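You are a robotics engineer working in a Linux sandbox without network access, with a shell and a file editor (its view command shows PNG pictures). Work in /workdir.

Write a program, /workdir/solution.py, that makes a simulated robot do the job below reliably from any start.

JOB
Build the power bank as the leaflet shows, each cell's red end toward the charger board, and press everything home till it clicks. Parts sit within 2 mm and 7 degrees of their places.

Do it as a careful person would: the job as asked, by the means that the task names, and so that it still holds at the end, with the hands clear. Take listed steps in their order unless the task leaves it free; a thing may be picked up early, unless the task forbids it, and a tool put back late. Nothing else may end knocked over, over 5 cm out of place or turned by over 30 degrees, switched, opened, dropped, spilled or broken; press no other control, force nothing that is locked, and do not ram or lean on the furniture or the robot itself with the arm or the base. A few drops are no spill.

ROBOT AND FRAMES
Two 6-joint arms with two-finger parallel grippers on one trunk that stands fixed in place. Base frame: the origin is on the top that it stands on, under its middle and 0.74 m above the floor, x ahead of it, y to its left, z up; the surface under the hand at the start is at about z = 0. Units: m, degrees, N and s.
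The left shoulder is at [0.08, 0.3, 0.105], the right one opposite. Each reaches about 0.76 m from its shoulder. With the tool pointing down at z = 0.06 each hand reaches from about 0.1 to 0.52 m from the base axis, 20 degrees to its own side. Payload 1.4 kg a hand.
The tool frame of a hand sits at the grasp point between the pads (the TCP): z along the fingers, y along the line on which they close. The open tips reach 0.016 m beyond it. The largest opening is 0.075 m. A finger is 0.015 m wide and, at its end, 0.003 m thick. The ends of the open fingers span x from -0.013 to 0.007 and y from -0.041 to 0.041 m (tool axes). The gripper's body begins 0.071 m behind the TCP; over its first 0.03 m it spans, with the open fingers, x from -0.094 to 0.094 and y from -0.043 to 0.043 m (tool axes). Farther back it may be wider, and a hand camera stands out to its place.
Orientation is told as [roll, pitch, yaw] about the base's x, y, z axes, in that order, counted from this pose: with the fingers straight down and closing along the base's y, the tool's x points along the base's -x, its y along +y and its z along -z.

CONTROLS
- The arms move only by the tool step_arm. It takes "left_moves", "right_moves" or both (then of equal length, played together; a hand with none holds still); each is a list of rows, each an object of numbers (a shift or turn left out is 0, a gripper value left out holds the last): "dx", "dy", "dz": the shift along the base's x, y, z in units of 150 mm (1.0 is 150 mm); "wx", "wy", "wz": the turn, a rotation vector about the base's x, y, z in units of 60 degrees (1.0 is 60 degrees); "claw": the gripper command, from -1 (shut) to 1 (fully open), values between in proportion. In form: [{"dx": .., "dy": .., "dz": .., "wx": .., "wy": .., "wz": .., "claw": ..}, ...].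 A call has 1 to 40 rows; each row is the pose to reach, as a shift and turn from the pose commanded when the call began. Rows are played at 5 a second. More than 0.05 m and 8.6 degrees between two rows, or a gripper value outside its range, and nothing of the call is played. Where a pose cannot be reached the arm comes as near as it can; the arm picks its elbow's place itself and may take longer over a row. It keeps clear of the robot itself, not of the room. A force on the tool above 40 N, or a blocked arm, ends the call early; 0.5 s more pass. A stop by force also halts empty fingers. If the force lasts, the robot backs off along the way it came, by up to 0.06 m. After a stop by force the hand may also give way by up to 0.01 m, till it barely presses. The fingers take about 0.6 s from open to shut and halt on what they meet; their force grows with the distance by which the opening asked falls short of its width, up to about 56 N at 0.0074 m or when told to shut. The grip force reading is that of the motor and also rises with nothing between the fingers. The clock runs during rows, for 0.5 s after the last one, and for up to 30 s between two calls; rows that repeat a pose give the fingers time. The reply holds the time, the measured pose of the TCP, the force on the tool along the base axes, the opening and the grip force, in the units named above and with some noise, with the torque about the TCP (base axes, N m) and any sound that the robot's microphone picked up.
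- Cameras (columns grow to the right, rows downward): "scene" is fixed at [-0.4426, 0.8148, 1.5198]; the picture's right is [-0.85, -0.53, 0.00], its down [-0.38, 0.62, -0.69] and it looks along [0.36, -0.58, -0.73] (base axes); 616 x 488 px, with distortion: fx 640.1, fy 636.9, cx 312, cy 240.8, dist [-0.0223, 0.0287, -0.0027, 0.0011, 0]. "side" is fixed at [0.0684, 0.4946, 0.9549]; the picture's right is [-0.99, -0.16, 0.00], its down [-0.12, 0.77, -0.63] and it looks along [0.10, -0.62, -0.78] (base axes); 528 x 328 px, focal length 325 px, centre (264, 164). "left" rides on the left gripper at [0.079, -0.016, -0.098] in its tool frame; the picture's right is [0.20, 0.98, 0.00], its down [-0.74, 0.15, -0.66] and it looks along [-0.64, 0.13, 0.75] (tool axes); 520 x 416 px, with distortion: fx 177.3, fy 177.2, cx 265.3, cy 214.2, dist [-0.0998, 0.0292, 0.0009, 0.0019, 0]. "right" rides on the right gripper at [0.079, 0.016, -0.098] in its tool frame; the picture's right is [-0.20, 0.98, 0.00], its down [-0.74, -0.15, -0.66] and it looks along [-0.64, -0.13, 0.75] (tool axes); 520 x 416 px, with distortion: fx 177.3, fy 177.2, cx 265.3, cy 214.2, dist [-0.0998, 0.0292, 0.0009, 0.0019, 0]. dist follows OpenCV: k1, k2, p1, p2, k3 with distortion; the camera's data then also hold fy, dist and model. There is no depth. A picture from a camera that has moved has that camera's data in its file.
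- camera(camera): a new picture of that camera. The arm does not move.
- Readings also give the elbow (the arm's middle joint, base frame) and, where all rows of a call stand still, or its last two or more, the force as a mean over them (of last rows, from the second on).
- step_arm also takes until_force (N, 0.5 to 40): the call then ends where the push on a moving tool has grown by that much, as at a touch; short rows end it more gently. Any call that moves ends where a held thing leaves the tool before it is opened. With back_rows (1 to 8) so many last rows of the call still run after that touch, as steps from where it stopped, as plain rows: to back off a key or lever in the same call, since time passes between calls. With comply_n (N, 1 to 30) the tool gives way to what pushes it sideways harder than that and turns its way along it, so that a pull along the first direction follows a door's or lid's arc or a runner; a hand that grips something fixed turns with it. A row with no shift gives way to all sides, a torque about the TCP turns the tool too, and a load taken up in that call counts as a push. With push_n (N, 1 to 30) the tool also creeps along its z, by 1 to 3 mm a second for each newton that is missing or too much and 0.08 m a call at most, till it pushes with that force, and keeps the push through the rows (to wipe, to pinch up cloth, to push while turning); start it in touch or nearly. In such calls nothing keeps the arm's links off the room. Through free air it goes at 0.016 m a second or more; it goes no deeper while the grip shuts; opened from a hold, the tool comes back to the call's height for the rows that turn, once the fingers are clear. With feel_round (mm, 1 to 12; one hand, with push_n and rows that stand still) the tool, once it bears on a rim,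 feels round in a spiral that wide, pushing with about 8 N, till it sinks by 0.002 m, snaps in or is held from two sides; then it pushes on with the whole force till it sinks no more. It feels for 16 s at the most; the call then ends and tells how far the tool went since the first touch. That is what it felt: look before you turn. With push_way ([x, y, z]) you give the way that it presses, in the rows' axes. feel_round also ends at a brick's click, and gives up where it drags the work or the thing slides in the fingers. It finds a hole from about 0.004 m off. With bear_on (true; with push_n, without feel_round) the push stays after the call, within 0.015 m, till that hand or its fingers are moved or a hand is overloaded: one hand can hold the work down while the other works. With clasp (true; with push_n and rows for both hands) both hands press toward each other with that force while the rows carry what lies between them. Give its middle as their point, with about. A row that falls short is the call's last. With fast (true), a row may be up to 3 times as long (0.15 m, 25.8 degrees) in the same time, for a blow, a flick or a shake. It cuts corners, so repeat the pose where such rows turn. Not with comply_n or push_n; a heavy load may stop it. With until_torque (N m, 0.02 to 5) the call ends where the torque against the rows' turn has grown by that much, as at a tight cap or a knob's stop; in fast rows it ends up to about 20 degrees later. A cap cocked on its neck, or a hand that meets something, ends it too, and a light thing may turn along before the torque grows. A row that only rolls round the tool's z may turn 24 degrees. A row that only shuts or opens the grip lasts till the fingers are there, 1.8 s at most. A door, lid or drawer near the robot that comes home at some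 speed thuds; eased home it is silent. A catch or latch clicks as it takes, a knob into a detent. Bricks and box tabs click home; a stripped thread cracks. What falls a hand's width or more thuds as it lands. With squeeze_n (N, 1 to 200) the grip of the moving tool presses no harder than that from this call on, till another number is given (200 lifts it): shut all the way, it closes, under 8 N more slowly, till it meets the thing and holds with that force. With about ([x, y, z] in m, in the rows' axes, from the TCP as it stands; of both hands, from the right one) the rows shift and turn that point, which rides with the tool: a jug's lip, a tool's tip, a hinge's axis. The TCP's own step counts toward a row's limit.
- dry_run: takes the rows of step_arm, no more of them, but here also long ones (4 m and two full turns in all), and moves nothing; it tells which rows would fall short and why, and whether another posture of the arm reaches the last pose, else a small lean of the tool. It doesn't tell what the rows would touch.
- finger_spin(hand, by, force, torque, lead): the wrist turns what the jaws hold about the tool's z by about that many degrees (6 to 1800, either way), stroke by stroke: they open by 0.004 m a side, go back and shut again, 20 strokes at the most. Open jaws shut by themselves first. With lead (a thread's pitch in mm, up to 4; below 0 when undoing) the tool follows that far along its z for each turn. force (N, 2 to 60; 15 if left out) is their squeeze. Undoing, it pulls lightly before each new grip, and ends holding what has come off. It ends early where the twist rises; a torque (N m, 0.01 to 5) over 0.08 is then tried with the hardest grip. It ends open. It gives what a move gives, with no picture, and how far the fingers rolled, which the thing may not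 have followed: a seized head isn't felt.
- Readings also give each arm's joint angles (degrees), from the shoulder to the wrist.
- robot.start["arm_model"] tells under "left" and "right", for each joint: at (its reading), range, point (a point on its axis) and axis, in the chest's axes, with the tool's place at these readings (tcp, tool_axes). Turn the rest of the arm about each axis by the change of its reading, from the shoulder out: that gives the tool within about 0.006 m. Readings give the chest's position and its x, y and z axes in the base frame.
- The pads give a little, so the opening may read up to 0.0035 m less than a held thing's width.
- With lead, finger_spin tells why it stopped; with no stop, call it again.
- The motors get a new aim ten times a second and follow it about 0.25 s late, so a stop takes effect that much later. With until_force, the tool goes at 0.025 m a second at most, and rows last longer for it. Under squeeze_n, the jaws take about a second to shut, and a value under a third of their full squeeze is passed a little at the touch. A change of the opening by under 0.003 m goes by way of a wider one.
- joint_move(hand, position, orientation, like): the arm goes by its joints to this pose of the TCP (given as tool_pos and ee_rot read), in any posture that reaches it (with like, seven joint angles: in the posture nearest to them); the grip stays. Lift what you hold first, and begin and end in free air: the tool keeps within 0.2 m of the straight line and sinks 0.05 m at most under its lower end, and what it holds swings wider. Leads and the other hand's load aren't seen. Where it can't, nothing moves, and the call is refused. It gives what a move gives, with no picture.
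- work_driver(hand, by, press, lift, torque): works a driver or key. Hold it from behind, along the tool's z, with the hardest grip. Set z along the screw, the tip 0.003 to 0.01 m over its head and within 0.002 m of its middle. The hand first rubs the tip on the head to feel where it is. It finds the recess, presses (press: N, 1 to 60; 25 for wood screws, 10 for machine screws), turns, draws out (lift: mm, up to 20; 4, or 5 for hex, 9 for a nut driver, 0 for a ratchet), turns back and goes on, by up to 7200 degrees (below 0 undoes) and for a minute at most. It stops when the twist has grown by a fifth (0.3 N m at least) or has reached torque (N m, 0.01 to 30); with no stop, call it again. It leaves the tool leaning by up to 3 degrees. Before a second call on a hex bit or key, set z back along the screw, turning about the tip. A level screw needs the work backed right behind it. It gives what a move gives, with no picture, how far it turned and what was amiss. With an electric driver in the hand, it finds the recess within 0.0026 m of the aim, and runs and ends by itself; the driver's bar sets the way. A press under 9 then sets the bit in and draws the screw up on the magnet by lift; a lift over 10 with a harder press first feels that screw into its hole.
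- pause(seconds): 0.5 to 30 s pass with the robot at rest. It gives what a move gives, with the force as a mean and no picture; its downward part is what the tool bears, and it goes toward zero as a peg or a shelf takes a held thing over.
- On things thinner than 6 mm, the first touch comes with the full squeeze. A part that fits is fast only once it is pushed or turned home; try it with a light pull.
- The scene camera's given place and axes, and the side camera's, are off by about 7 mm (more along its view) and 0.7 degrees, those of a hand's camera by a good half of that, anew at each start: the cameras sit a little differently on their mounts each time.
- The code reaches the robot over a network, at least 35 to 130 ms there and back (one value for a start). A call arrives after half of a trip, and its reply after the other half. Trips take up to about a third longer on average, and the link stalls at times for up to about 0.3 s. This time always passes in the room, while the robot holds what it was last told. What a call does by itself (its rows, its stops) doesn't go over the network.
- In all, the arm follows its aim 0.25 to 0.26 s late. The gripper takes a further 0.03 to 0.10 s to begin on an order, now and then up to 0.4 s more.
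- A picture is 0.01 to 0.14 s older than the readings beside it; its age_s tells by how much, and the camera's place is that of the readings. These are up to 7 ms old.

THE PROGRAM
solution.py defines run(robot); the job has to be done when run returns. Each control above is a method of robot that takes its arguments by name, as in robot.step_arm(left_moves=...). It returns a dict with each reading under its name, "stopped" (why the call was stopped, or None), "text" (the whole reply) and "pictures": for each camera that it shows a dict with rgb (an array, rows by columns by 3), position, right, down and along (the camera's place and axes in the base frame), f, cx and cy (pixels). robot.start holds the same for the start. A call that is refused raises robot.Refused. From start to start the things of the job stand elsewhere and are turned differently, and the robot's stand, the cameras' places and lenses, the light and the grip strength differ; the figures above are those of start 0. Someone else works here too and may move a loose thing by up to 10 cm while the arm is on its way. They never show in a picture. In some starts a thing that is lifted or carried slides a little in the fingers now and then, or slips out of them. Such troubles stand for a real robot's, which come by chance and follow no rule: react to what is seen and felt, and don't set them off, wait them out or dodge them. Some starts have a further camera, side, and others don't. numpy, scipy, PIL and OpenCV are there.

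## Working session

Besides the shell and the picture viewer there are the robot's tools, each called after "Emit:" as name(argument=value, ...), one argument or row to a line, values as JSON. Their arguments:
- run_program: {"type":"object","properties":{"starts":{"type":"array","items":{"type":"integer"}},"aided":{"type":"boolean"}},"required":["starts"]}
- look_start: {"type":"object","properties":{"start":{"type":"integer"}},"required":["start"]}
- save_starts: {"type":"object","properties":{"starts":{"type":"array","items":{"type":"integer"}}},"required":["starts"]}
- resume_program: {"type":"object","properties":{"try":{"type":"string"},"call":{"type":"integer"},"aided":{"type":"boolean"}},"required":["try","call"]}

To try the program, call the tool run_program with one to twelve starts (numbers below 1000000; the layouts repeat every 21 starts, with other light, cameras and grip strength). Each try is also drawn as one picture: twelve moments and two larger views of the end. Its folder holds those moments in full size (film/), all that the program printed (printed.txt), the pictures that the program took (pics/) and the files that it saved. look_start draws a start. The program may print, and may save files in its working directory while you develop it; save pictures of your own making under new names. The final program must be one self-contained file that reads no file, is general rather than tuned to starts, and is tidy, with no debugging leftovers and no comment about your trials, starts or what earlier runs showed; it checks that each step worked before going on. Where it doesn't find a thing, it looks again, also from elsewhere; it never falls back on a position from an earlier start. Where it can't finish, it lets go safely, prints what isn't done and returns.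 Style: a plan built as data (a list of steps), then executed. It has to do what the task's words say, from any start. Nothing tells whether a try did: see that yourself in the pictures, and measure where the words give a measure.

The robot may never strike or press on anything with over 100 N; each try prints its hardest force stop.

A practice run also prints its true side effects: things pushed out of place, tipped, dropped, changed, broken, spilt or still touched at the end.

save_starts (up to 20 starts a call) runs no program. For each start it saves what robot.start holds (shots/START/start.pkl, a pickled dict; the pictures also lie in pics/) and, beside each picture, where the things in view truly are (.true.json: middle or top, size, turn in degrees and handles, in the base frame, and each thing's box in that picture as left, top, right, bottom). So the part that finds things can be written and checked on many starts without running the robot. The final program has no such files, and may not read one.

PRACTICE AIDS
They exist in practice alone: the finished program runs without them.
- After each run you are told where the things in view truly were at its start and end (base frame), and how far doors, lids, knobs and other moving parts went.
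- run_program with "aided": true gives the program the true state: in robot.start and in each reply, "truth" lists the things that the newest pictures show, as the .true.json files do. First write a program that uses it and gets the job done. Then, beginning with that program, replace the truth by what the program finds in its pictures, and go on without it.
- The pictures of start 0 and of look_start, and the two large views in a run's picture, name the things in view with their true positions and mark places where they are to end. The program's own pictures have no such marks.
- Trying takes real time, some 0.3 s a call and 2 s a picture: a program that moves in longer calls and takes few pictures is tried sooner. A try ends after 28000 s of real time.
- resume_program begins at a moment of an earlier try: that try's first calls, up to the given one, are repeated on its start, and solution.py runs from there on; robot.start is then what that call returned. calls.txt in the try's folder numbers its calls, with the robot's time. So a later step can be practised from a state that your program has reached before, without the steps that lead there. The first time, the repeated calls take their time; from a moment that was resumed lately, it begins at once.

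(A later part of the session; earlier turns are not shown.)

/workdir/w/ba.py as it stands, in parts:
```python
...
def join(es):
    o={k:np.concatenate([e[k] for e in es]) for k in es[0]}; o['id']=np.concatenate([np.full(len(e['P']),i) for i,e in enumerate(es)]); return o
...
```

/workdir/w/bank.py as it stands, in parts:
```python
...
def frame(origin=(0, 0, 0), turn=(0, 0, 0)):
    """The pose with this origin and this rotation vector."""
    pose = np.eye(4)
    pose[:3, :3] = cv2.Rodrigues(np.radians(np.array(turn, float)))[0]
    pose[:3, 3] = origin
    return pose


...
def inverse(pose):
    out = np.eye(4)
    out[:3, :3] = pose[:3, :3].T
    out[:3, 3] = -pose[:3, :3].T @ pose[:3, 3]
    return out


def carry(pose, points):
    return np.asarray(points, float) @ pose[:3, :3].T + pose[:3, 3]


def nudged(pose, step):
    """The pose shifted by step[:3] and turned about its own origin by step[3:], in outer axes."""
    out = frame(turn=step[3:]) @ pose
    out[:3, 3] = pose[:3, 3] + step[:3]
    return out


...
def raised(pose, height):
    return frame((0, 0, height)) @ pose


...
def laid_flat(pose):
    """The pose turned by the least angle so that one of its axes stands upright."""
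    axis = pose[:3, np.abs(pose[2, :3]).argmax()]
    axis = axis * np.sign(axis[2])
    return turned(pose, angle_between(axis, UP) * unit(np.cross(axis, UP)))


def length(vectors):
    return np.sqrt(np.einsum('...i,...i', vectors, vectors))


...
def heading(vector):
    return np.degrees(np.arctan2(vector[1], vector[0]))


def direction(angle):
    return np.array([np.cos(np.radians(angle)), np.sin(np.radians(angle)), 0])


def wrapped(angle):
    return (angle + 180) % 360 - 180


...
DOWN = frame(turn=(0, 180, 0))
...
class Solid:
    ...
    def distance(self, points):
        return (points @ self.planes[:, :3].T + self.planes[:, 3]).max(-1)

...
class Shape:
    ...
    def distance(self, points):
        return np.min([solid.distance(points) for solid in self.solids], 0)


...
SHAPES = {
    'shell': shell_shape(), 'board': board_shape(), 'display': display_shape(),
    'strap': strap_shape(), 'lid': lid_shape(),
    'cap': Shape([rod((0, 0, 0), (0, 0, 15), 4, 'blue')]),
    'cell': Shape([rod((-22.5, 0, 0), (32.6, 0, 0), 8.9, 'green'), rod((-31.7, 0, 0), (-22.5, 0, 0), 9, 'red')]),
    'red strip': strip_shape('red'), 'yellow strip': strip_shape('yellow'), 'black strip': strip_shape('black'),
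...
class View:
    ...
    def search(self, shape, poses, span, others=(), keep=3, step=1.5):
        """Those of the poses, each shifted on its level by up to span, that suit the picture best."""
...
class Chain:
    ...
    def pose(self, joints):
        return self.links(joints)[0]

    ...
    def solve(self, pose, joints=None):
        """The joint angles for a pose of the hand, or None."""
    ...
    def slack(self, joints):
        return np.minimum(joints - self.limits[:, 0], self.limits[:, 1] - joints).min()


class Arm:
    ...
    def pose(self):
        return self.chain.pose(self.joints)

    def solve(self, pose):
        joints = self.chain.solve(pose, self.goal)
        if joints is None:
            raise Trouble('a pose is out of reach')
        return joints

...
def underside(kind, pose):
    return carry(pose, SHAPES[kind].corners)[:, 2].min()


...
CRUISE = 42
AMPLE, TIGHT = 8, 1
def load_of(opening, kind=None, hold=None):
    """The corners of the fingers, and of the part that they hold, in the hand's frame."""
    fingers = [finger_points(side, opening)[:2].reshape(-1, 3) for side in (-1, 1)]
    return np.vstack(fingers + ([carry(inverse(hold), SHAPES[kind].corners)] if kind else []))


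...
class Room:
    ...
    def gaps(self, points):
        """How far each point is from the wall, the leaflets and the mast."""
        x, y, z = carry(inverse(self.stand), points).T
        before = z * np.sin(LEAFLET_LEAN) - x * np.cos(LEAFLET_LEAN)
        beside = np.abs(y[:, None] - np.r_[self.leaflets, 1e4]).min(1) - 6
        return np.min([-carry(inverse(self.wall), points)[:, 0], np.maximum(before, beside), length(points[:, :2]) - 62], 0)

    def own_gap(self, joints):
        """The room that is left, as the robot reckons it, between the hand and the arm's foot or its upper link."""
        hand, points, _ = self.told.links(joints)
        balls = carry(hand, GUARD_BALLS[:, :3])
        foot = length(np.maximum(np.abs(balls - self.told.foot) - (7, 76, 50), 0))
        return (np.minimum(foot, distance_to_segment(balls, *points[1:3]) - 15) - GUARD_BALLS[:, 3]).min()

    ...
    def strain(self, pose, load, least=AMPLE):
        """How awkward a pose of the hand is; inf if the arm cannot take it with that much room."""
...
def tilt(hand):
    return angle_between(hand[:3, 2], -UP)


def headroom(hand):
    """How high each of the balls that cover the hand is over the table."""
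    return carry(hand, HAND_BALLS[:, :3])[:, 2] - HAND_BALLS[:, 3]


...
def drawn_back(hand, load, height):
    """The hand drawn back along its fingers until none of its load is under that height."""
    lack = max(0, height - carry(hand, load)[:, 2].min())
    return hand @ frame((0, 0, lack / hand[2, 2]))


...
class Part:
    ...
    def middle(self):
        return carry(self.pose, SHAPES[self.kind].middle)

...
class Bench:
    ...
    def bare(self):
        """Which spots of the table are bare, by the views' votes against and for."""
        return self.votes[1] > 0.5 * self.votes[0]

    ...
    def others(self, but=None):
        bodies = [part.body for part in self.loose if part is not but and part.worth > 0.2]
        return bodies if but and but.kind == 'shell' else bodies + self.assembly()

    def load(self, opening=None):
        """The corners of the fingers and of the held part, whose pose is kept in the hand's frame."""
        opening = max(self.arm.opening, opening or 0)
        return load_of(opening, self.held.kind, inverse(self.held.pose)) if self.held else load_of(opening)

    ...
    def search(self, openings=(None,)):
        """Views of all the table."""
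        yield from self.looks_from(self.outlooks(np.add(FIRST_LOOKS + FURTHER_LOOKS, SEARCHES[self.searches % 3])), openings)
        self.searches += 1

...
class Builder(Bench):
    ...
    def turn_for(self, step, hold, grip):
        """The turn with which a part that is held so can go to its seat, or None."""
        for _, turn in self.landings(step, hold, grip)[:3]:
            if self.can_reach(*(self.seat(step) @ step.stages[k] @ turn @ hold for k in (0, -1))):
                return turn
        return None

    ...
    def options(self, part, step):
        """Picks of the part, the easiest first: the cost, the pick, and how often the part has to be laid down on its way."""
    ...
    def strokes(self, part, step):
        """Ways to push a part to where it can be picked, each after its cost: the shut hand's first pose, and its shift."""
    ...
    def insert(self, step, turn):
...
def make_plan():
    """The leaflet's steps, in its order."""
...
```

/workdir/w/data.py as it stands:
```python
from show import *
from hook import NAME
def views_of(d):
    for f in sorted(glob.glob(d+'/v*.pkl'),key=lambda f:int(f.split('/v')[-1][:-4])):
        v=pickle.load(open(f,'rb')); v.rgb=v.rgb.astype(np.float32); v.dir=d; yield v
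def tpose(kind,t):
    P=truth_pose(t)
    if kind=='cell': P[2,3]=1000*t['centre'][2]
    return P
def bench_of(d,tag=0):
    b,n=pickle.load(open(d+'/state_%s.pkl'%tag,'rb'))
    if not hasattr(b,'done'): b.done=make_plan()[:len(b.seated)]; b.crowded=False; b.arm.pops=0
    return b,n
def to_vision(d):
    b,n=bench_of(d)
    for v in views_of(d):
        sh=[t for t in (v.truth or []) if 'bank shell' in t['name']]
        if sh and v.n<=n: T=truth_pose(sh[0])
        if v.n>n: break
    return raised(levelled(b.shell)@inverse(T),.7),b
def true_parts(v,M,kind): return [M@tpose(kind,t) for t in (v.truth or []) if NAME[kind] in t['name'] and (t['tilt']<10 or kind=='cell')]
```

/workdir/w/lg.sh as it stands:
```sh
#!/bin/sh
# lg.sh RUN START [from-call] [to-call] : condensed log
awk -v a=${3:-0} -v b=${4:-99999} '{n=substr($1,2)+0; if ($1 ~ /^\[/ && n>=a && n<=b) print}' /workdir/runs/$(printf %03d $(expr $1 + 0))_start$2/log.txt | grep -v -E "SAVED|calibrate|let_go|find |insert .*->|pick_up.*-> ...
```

View /workdir/runs/051_start149/film.png

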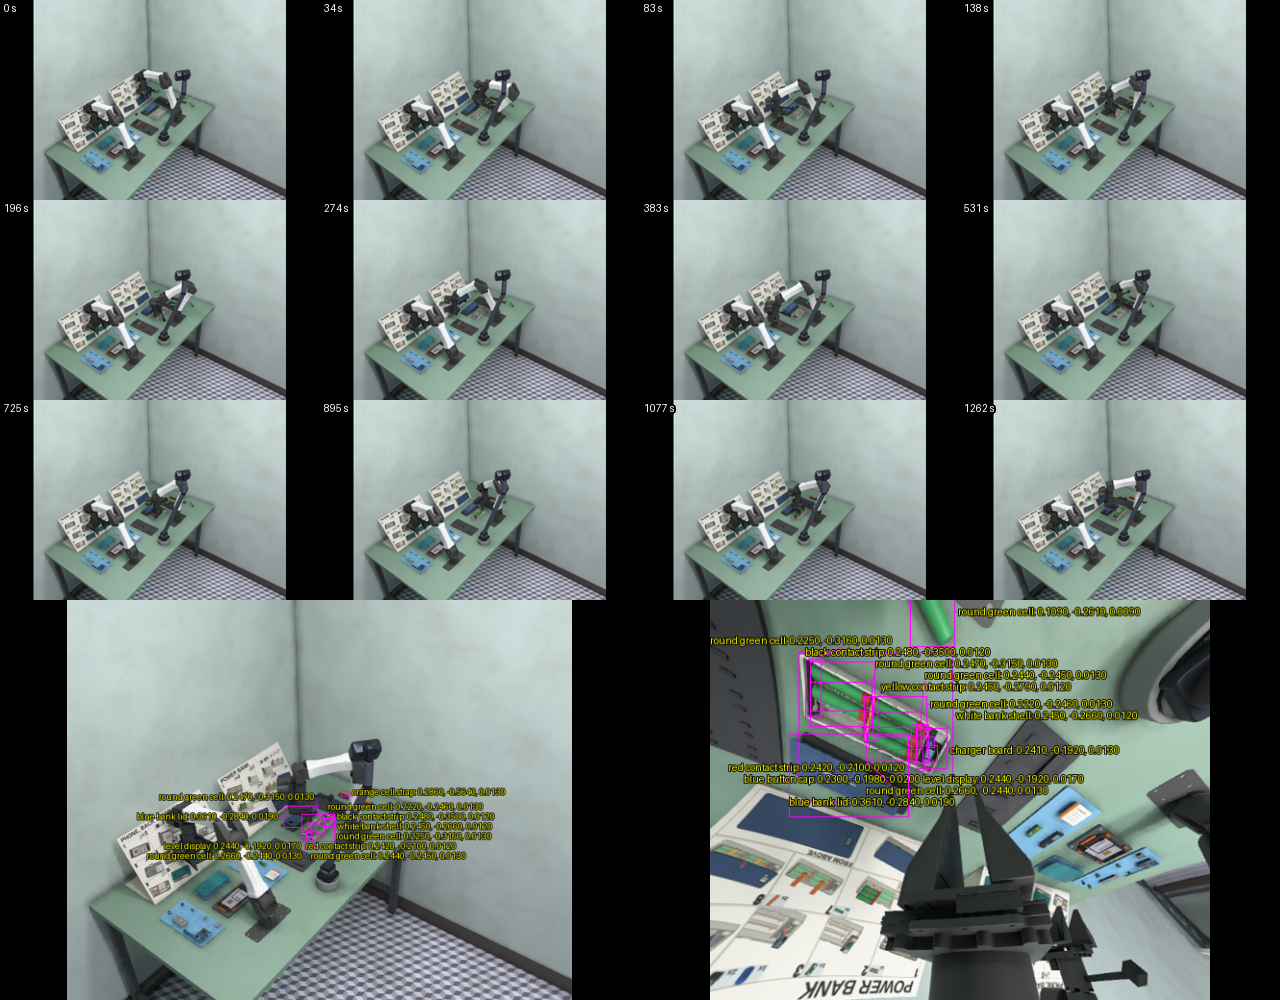

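```bash
cd /workdir; Z=0 W=170 sh w/lg.sh 51 149 76 128 | head -50; cd w; python - <<'E'
import pickle,glob,sys
sys.path.insert(0,'/workdir/w')
from bank import *
for f in sorted(glob.glob('/workdir/runs/051_start149/v*.pkl'),key=lambda f:int(f.split('/v')[-1][:-4])):
    v=pickle.load(open(f,'rb'))
    if v.n>130: break
    c=[t for t in v.truth or [] if 'green cell' in t['name'] and t['centre'][0]<0.15 and t['centre'][1]>-0.35]
    s=[(t['centre'],t['yaw']) for t in c]
    if v.n>60: print(v.n,s,np.round(v.hand[:3,3]))
E
```

```text
81 fused flat(2) (v78 v81) False -> (1.50 Fit(P(162.0,-21.0,13.7 h-89.2 t0.0) s0.86 v1.00)) 
81 locate Fit(P(162.0,-21.0,13.7 h-89.2 t0.0) s0.86 v1.00) EST (-253.3,-75.0,17.7) y-0 t0 TRUE (-251.4,-76.6,18.0) y0 t0 foot13
84 choose charger board Pick(P(-3.0,0.0,5.7 h-0.0 t0.0) y180 w55 o67 ())) 
88 close_in Fit(P(162.5,-20.8,14.1 h-89.2 t0.1) s0.86 v1.00)
89 make_up P(162.5,-17.8,19.8 h-89.2 t0.1) 1.60 err [-0.04 -0.36 -0.77] F [-0.4 -0.1 0.4]
90 grip 0 15 55.0
91 glide P(162.5,-17.8,31.8 h-89.2 t0.1) err [-0.73 0.11 -2.59] F [-0.4 0.4 0.2]
96 sight_held v96 True s0.74 v0.88) held P(3.0,-0.0,4.7 h-0.0 t0.4) EST (-74.5,-1.1,44.5) y0 t1 TRUE (-73.1,-2.7,45.0) y0 t1 foot40
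99 sight_held v99 True s0.67 v0.88) held P(3.0,-0.0,4.7 h-0.0 t0.5) EST (-73.0,-0.7,31.8) y0 t0 TRUE (-71.0,-0.8,32.0) y0 t1 foot27
102 sight_held v102 True s0.69 v0.88) held P(3.0,-0.0,4.6 h-0.0 t0.6) EST (-72.6,-0.5,32.0) y0 t0 TRUE (-72.0,-1.7,33.0) y0 t1 foot28
104 sight_held v104 True s0.69 v0.88) held P(3.1,-0.0,4.6 h-0.0 t0.7) EST (-73.9,-0.6,32.5) y-0 t0 TRUE (-72.0,-0.7,33.0) y0 t1 foot28
105 glide P(240.7,-195.8,26.9 h-88.8 t1.0) err [-0.26 0.42 -0.32] F [-0.8 -0.4 -1.4]
105 make_up P(240.7,-195.8,26.6 h-88.8 t1.0) 0.80 err [-0.26 0.42 0.] F [-0.8 -0.4 -1.4]
106 sight_held v106 True s0.67 v0.88) held P(3.1,-0.0,4.5 h-0.0 t0.6) EST (-74.3,-0.9,25.6) y0 t0 TRUE (-74.0,-1.7,26.0) y0 t1 foot21
107 grip 57.00 56.7
109 seems_placed charger board -> True 
114 push 4 err [ 0.59 0.53 0.77] F [-0.2 -0.3 1.8]
115 !! None ['heard: snap']
115 push 8 err [ 0.83 0.27 -0.42] F [-0.1 0. 4.7]
117 press charger board (0 3 1.60) -> True 
118 STATE charger board
118 choose_shell button cap 
124 fused flat(2) (v121 v124) False -> (1.92 Fit(P(77.6,-73.9,0.8 h77.5 t0.0) s1.00 v1.00)) 
124 fused flat(2) (v121 v124) False -> (1.92 Fit(P(77.6,-73.9,0.8 h114.3 t0.0) s1.00 v1.00)) 
124 fused flat(2) (v121 v124) False -> (1.92 Fit(P(77.5,-73.9,0.8 h44.1 t0.0) s0.97 v1.00)) 
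124 locate Fit(P(77.6,-73.9,0.8 h77.5 t0.0) s1.00 v1.00) EST (-202.6,-160.4,8.4) y166 t0 TRUE (-202.6,-157.0,8.0) y-106 t0 foot0
127 choose button cap Pick(P(1.2,1.2,8.5 h-135.0 t35.0) y0 w8 o20 ())) 
63 [([0.118, -0.192, 0.009], -61.0)] [ 410. -138.  112.]
66 [([0.118, -0.192, 0.009], -61.0)] [275. -46. 108.]
69 [([0.118, -0.192, 0.009], -61.0)] [ 146. -116.  110.]
72 [([0.118, -0.192, 0.009], -61.0)] [ 169. -192.  110.]
75 [([0.118, -0.192, 0.009], -61.0)] [ 169. -407.  111.]
78 [([0.118, -0.192, 0.009], -61.0)] [214.  -1.  53.]
81 [([0.118, -0.192, 0.009], -61.0)] [288. -87.  48.]
88 [([0.118, -0.192, 0.009], -61.0)] [161. -17.  29.]
96 [([0.118, -0.192, 0.009], -61.0)] [ 239. -195.   45.]
99 [([0.118, -0.192, 0.009], -61.0)] [ 240. -197.   33.]
102 [([0.118, -0.192, 0.009], -61.0)] [ 240. -197.   33.]
104 [([0.118, -0.192, 0.009], -61.0)] [ 240. -196.   34.]
106 [([0.118, -0.192, 0.009], -61.0)] [ 240. -195.   27.]
109 [([0.118, -0.192, 0.009], -61.0)] [ 240. -196.   36.]
118 [([0.118, -0.192, 0.009], -61.0)] [ 243. -200.   36.]
121 [([0.118, -0.192, 0.009], -61.0)] [ 198. -107.   49.]
124 [([0.109, -0.261, 0.009], 63.0)] [ 111. -142.   54.]
```

View /workdir/w/a.png

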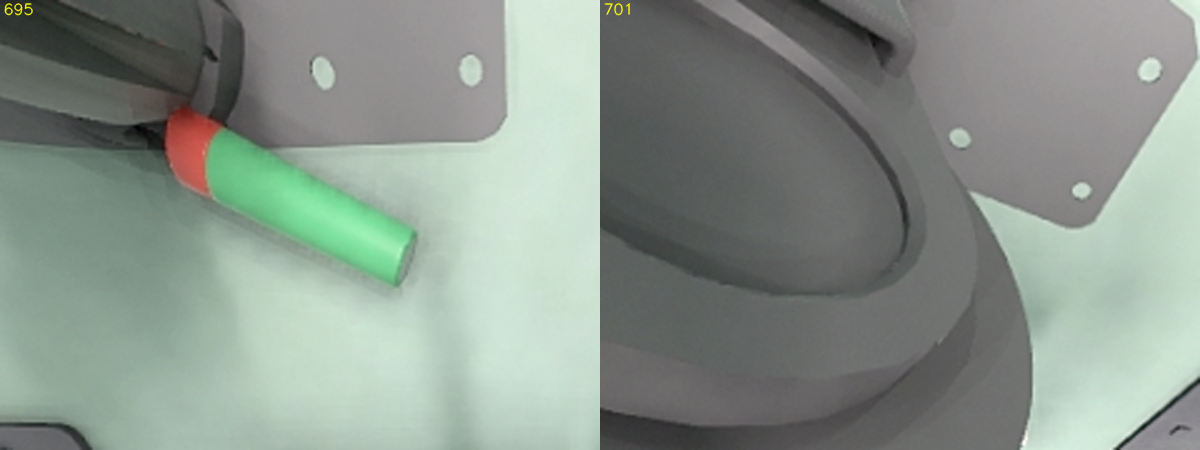

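```bash
cd /workdir/w; cat t80.py | head -30; cat > t100.py <<'E'
import sys,pickle,time; sys.path.insert(0,'/workdir/w')
from bank import *
np.set_printoptions(precision=1,suppress=True,linewidth=200)
b,n=pickle.load(open('/workdir/runs/051_start149/state_failed.pkl','rb'))
room=b.room; foot=b.arm.chain.foot; load=load_of(0)
print(b.arm.chain.limits.T)
for bearing in range(-90,91,15):
    found=None
    for r in range(40,160,5):
        best=[]
        for yaw in range(0,360,15):
            for pitch in (-46,-35,-20,0,20,35,46):
                for roll in (-30,-15,0,15,30):
                    h=frame(foot+r*direction(bearing)+(0,0,8),(0,0,bearing+yaw))@frame(turn=(roll,pitch,0))@DOWN
                    if tilt(h)>48 or headroom(h).min()<2: continue
                    if carry(h,(0,0,-100))[:2]@direction(bearing)[:2]-foot[:2]@direction(bearing)[:2]<r: continue
                    s=room.strain(h,load,TIGHT)
                    if s<np.inf:
                        j=room.chain.solve(h); best.append((round(room.own_gap(j),1),yaw,pitch,roll,round(room.chain.slack(j),1)))
        if best: print(bearing,r,len(best),sorted(best)[-2:]); found=(found or 0)+1
        if found==2: break
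E
timeout 550 python t100.py
```

```text
"""pick feasibility for small parts lying in the shell"""
from real import *
import multiprocessing as mp
cv2.setNumThreads(1)
def cases(kind,rng,b):
    S=SHAPES[kind]
    while True:
        lie=[FALLEN] if kind=='cap' else [UPRIGHT,FALLEN,frame(turn=(90,0,0)),frame(turn=(180,0,0))]
        P=frame((rng.uniform(-55,80),rng.uniform(-30,30),0),(0,0,rng.uniform(0,360)))@lie[rng.integers(len(lie))]@frame(-S.middle)
        P=raised(P,3.95-underside(kind,P))
        pts=carry(P,np.vstack([(a+c)/2 for a in S.corners[::1+(kind=='cap')] for c in S.corners[::1+2*(kind=='cap')]]))
        if SHAPES['shell'].distance(pts).min()>0: return P
def one(a):
    kind,d,seed=a; b=B[d]; rng=np.random.default_rng(seed); P=cases(kind,rng,b)
    b.done=make_plan()[:1+(kind=='display')]; step=make_plan()[1+(kind=='display')]
    part=Part(kind,raised(b.shell,0)@P,9,True); t=time.time()
    o=next((x for x in itertools.islice(b.options(part,step),100) if b.can_reach(part.pose@x[1].reach)),None)
    m=carry(P,SHAPES[kind].middle)
    return '%s y%.0f x%.0f ax%.0f up%.0f %s %.1fs'%(d[-3:],m[1],m[0],(heading(P[:3,2] if abs(P[2,2])<.5 else P[:3,0])+90)%180-90,P[2,2],o and 'w%d %s st%d c%.0f'%(o[1].grip.width,o[1].grip.tumble,o[2],o[0]),time.time()-t)
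def load_b(d):
    b,n=bench_of('/workdir/runs/'+d)
    def can_reach(*poses,opening=None):
        return all((j:=b.arm.chain.solve(p)) is not None and b.room.own_gap(j)>4 for p in poses)
    b.can_reach=can_reach; b.todo=make_plan(); return b
D=['047_start110','047_start109','047_start115','047_start117','047_start124']; B={d:load_b(d) for d in D}
if __name__=='__main__':
    kind=sys.argv[1]
    with mp.Pool(2) as p: R=p.map(one,[(kind,D[k%5],k) for k in range(int(sys.argv[2]))],1)
    print('none',sum('None' in r for r in R),'of',len(R),'time',max(float(r.split()[-1][:-1]) for r in R)); print('\n'.join(r for r in R if 'None' in r or len(sys.argv)>3))
[[-148.  -88.    2.  -88.    2. -118.]
 [ 173.  118.  175.   88.  178.  118.]]
-90 70 3 [(np.float64(-9.7), 330, 35, 0, np.float64(20.2)), (np.float64(-8.7), 345, 35, 0, np.float64(19.7))]
-90 75 5 [(np.float64(-7.7), 345, 35, 0, np.float64(19.4)), (np.float64(-7.5), 0, 35, 0, np.float64(19.2))]
-75 65 1 [(np.float64(-9.9), 60, 35, 15, np.float64(19.0))]
-75 70 4 [(np.float64(-8.4), 45, 35, 15, np.float64(18.3)), (np.float64(-5.3), 60, 35, 15, np.float64(18.8))]
-60 55 1 [(np.float64(-9.6), 60, 35, 15, np.float64(19.3))]
-60 60 3 [(np.float64(-8.6), 60, 20, 30, np.float64(17.3)), (np.float64(-5.2), 60, 35, 15, np.float64(19.2))]
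-45 50 4 [(np.float64(-9.7), 45, 20, 30, np.float64(17.9)), (np.float64(-8.6), 60, 20, 30, np.float64(17.5))]
-45 55 5 [(np.float64(-5.7), 45, 20, 30, np.float64(17.8)), (np.float64(-4.5), 60, 20, 30, np.float64(17.4))]
-30 45 1 [(np.float64(-8.3), 45, 20, 30, np.float64(18.0))]
-30 50 9 [(np.float64(-2.2), 15, 20, -30, np.float64(20.5)), (np.float64(-1.8), 30, 20, 30, np.float64(18.4))]
-15 45 3 [(np.float64(-8.3), 45, 20, 30, np.float64(17.9)), (np.float64(-2.5), 0, 35, -15, np.float64(19.7))]
-15 50 13 [(np.float64(2.3), 15, 20, -30, np.float64(20.6)), (np.float64(2.7), 0, 20, -30, np.float64(19.8))]
0 45 3 [(np.float64(-3.0), 0, 35, -15, np.float64(19.7)), (np.float64(1.4), 345, 35, -15, np.float64(19.4))]
0 50 16 [(np.float64(4.1), 345, 20, -30, np.float64(19.1)), (np.float64(6.4), 345, 35, -15, np.float64(19.2))]
15 45 5 [(np.float64(-0.2), 330, 35, -15, np.float64(19.3)), (np.float64(3.7), 345, 35, -15, np.float64(19.5))]
15 50 17 [(np.float64(4.6), 330, 35, -15, np.float64(19.1)), (np.float64(7.9), 345, 35, -15, np.float64(19.2))]
30 45 4 [(np.float64(-4.8), 315, 35, -15, np.float64(19.4)), (np.float64(-0.8), 330, 35, -15, np.float64(19.4))]
30 50 11 [(np.float64(-0.4), 315, 35, -15, np.float64(19.2)), (np.float64(3.5), 330, 35, -15, np.float64(19.1))]
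45 45 2 [(np.float64(-9.9), 315, 35, 0, np.float64(21.0)), (np.float64(-7.9), 315, 35, -15, np.float64(19.4))]
45 50 7 [(np.float64(-6.1), 315, 35, 0, np.float64(21.0)), (np.float64(-3.9), 315, 35, -15, np.float64(19.2))]
60 55 2 [(np.float64(-10.3), 300, 35, 0, np.float64(21.5)), (np.float64(-7.7), 300, 35, -15, np.float64(19.4))]
60 60 6 [(np.float64(-7.8), 300, 35, 0, np.float64(21.6)), (np.float64(-5.2), 300, 35, -15, np.float64(19.2))]
75 65 3 [(np.float64(-10.3), 315, 35, 0, np.float64(20.8)), (np.float64(-8.9), 315, 35, -15, np.float64(18.5))]
75 70 9 [(np.float64(-5.5), 315, 35, 0, np.float64(20.7)), (np.float64(-4.0), 315, 35, -15, np.float64(18.3))]
90 70 2 [(np.float64(-8.9), 330, 35, 0, np.float64(20.0)), (np.float64(-8.7), 345, 35, 0, np.float64(19.6))]
90 75 1 [(np.float64(-8.9), 330, 35, 0, np.float64(19.8))]
```

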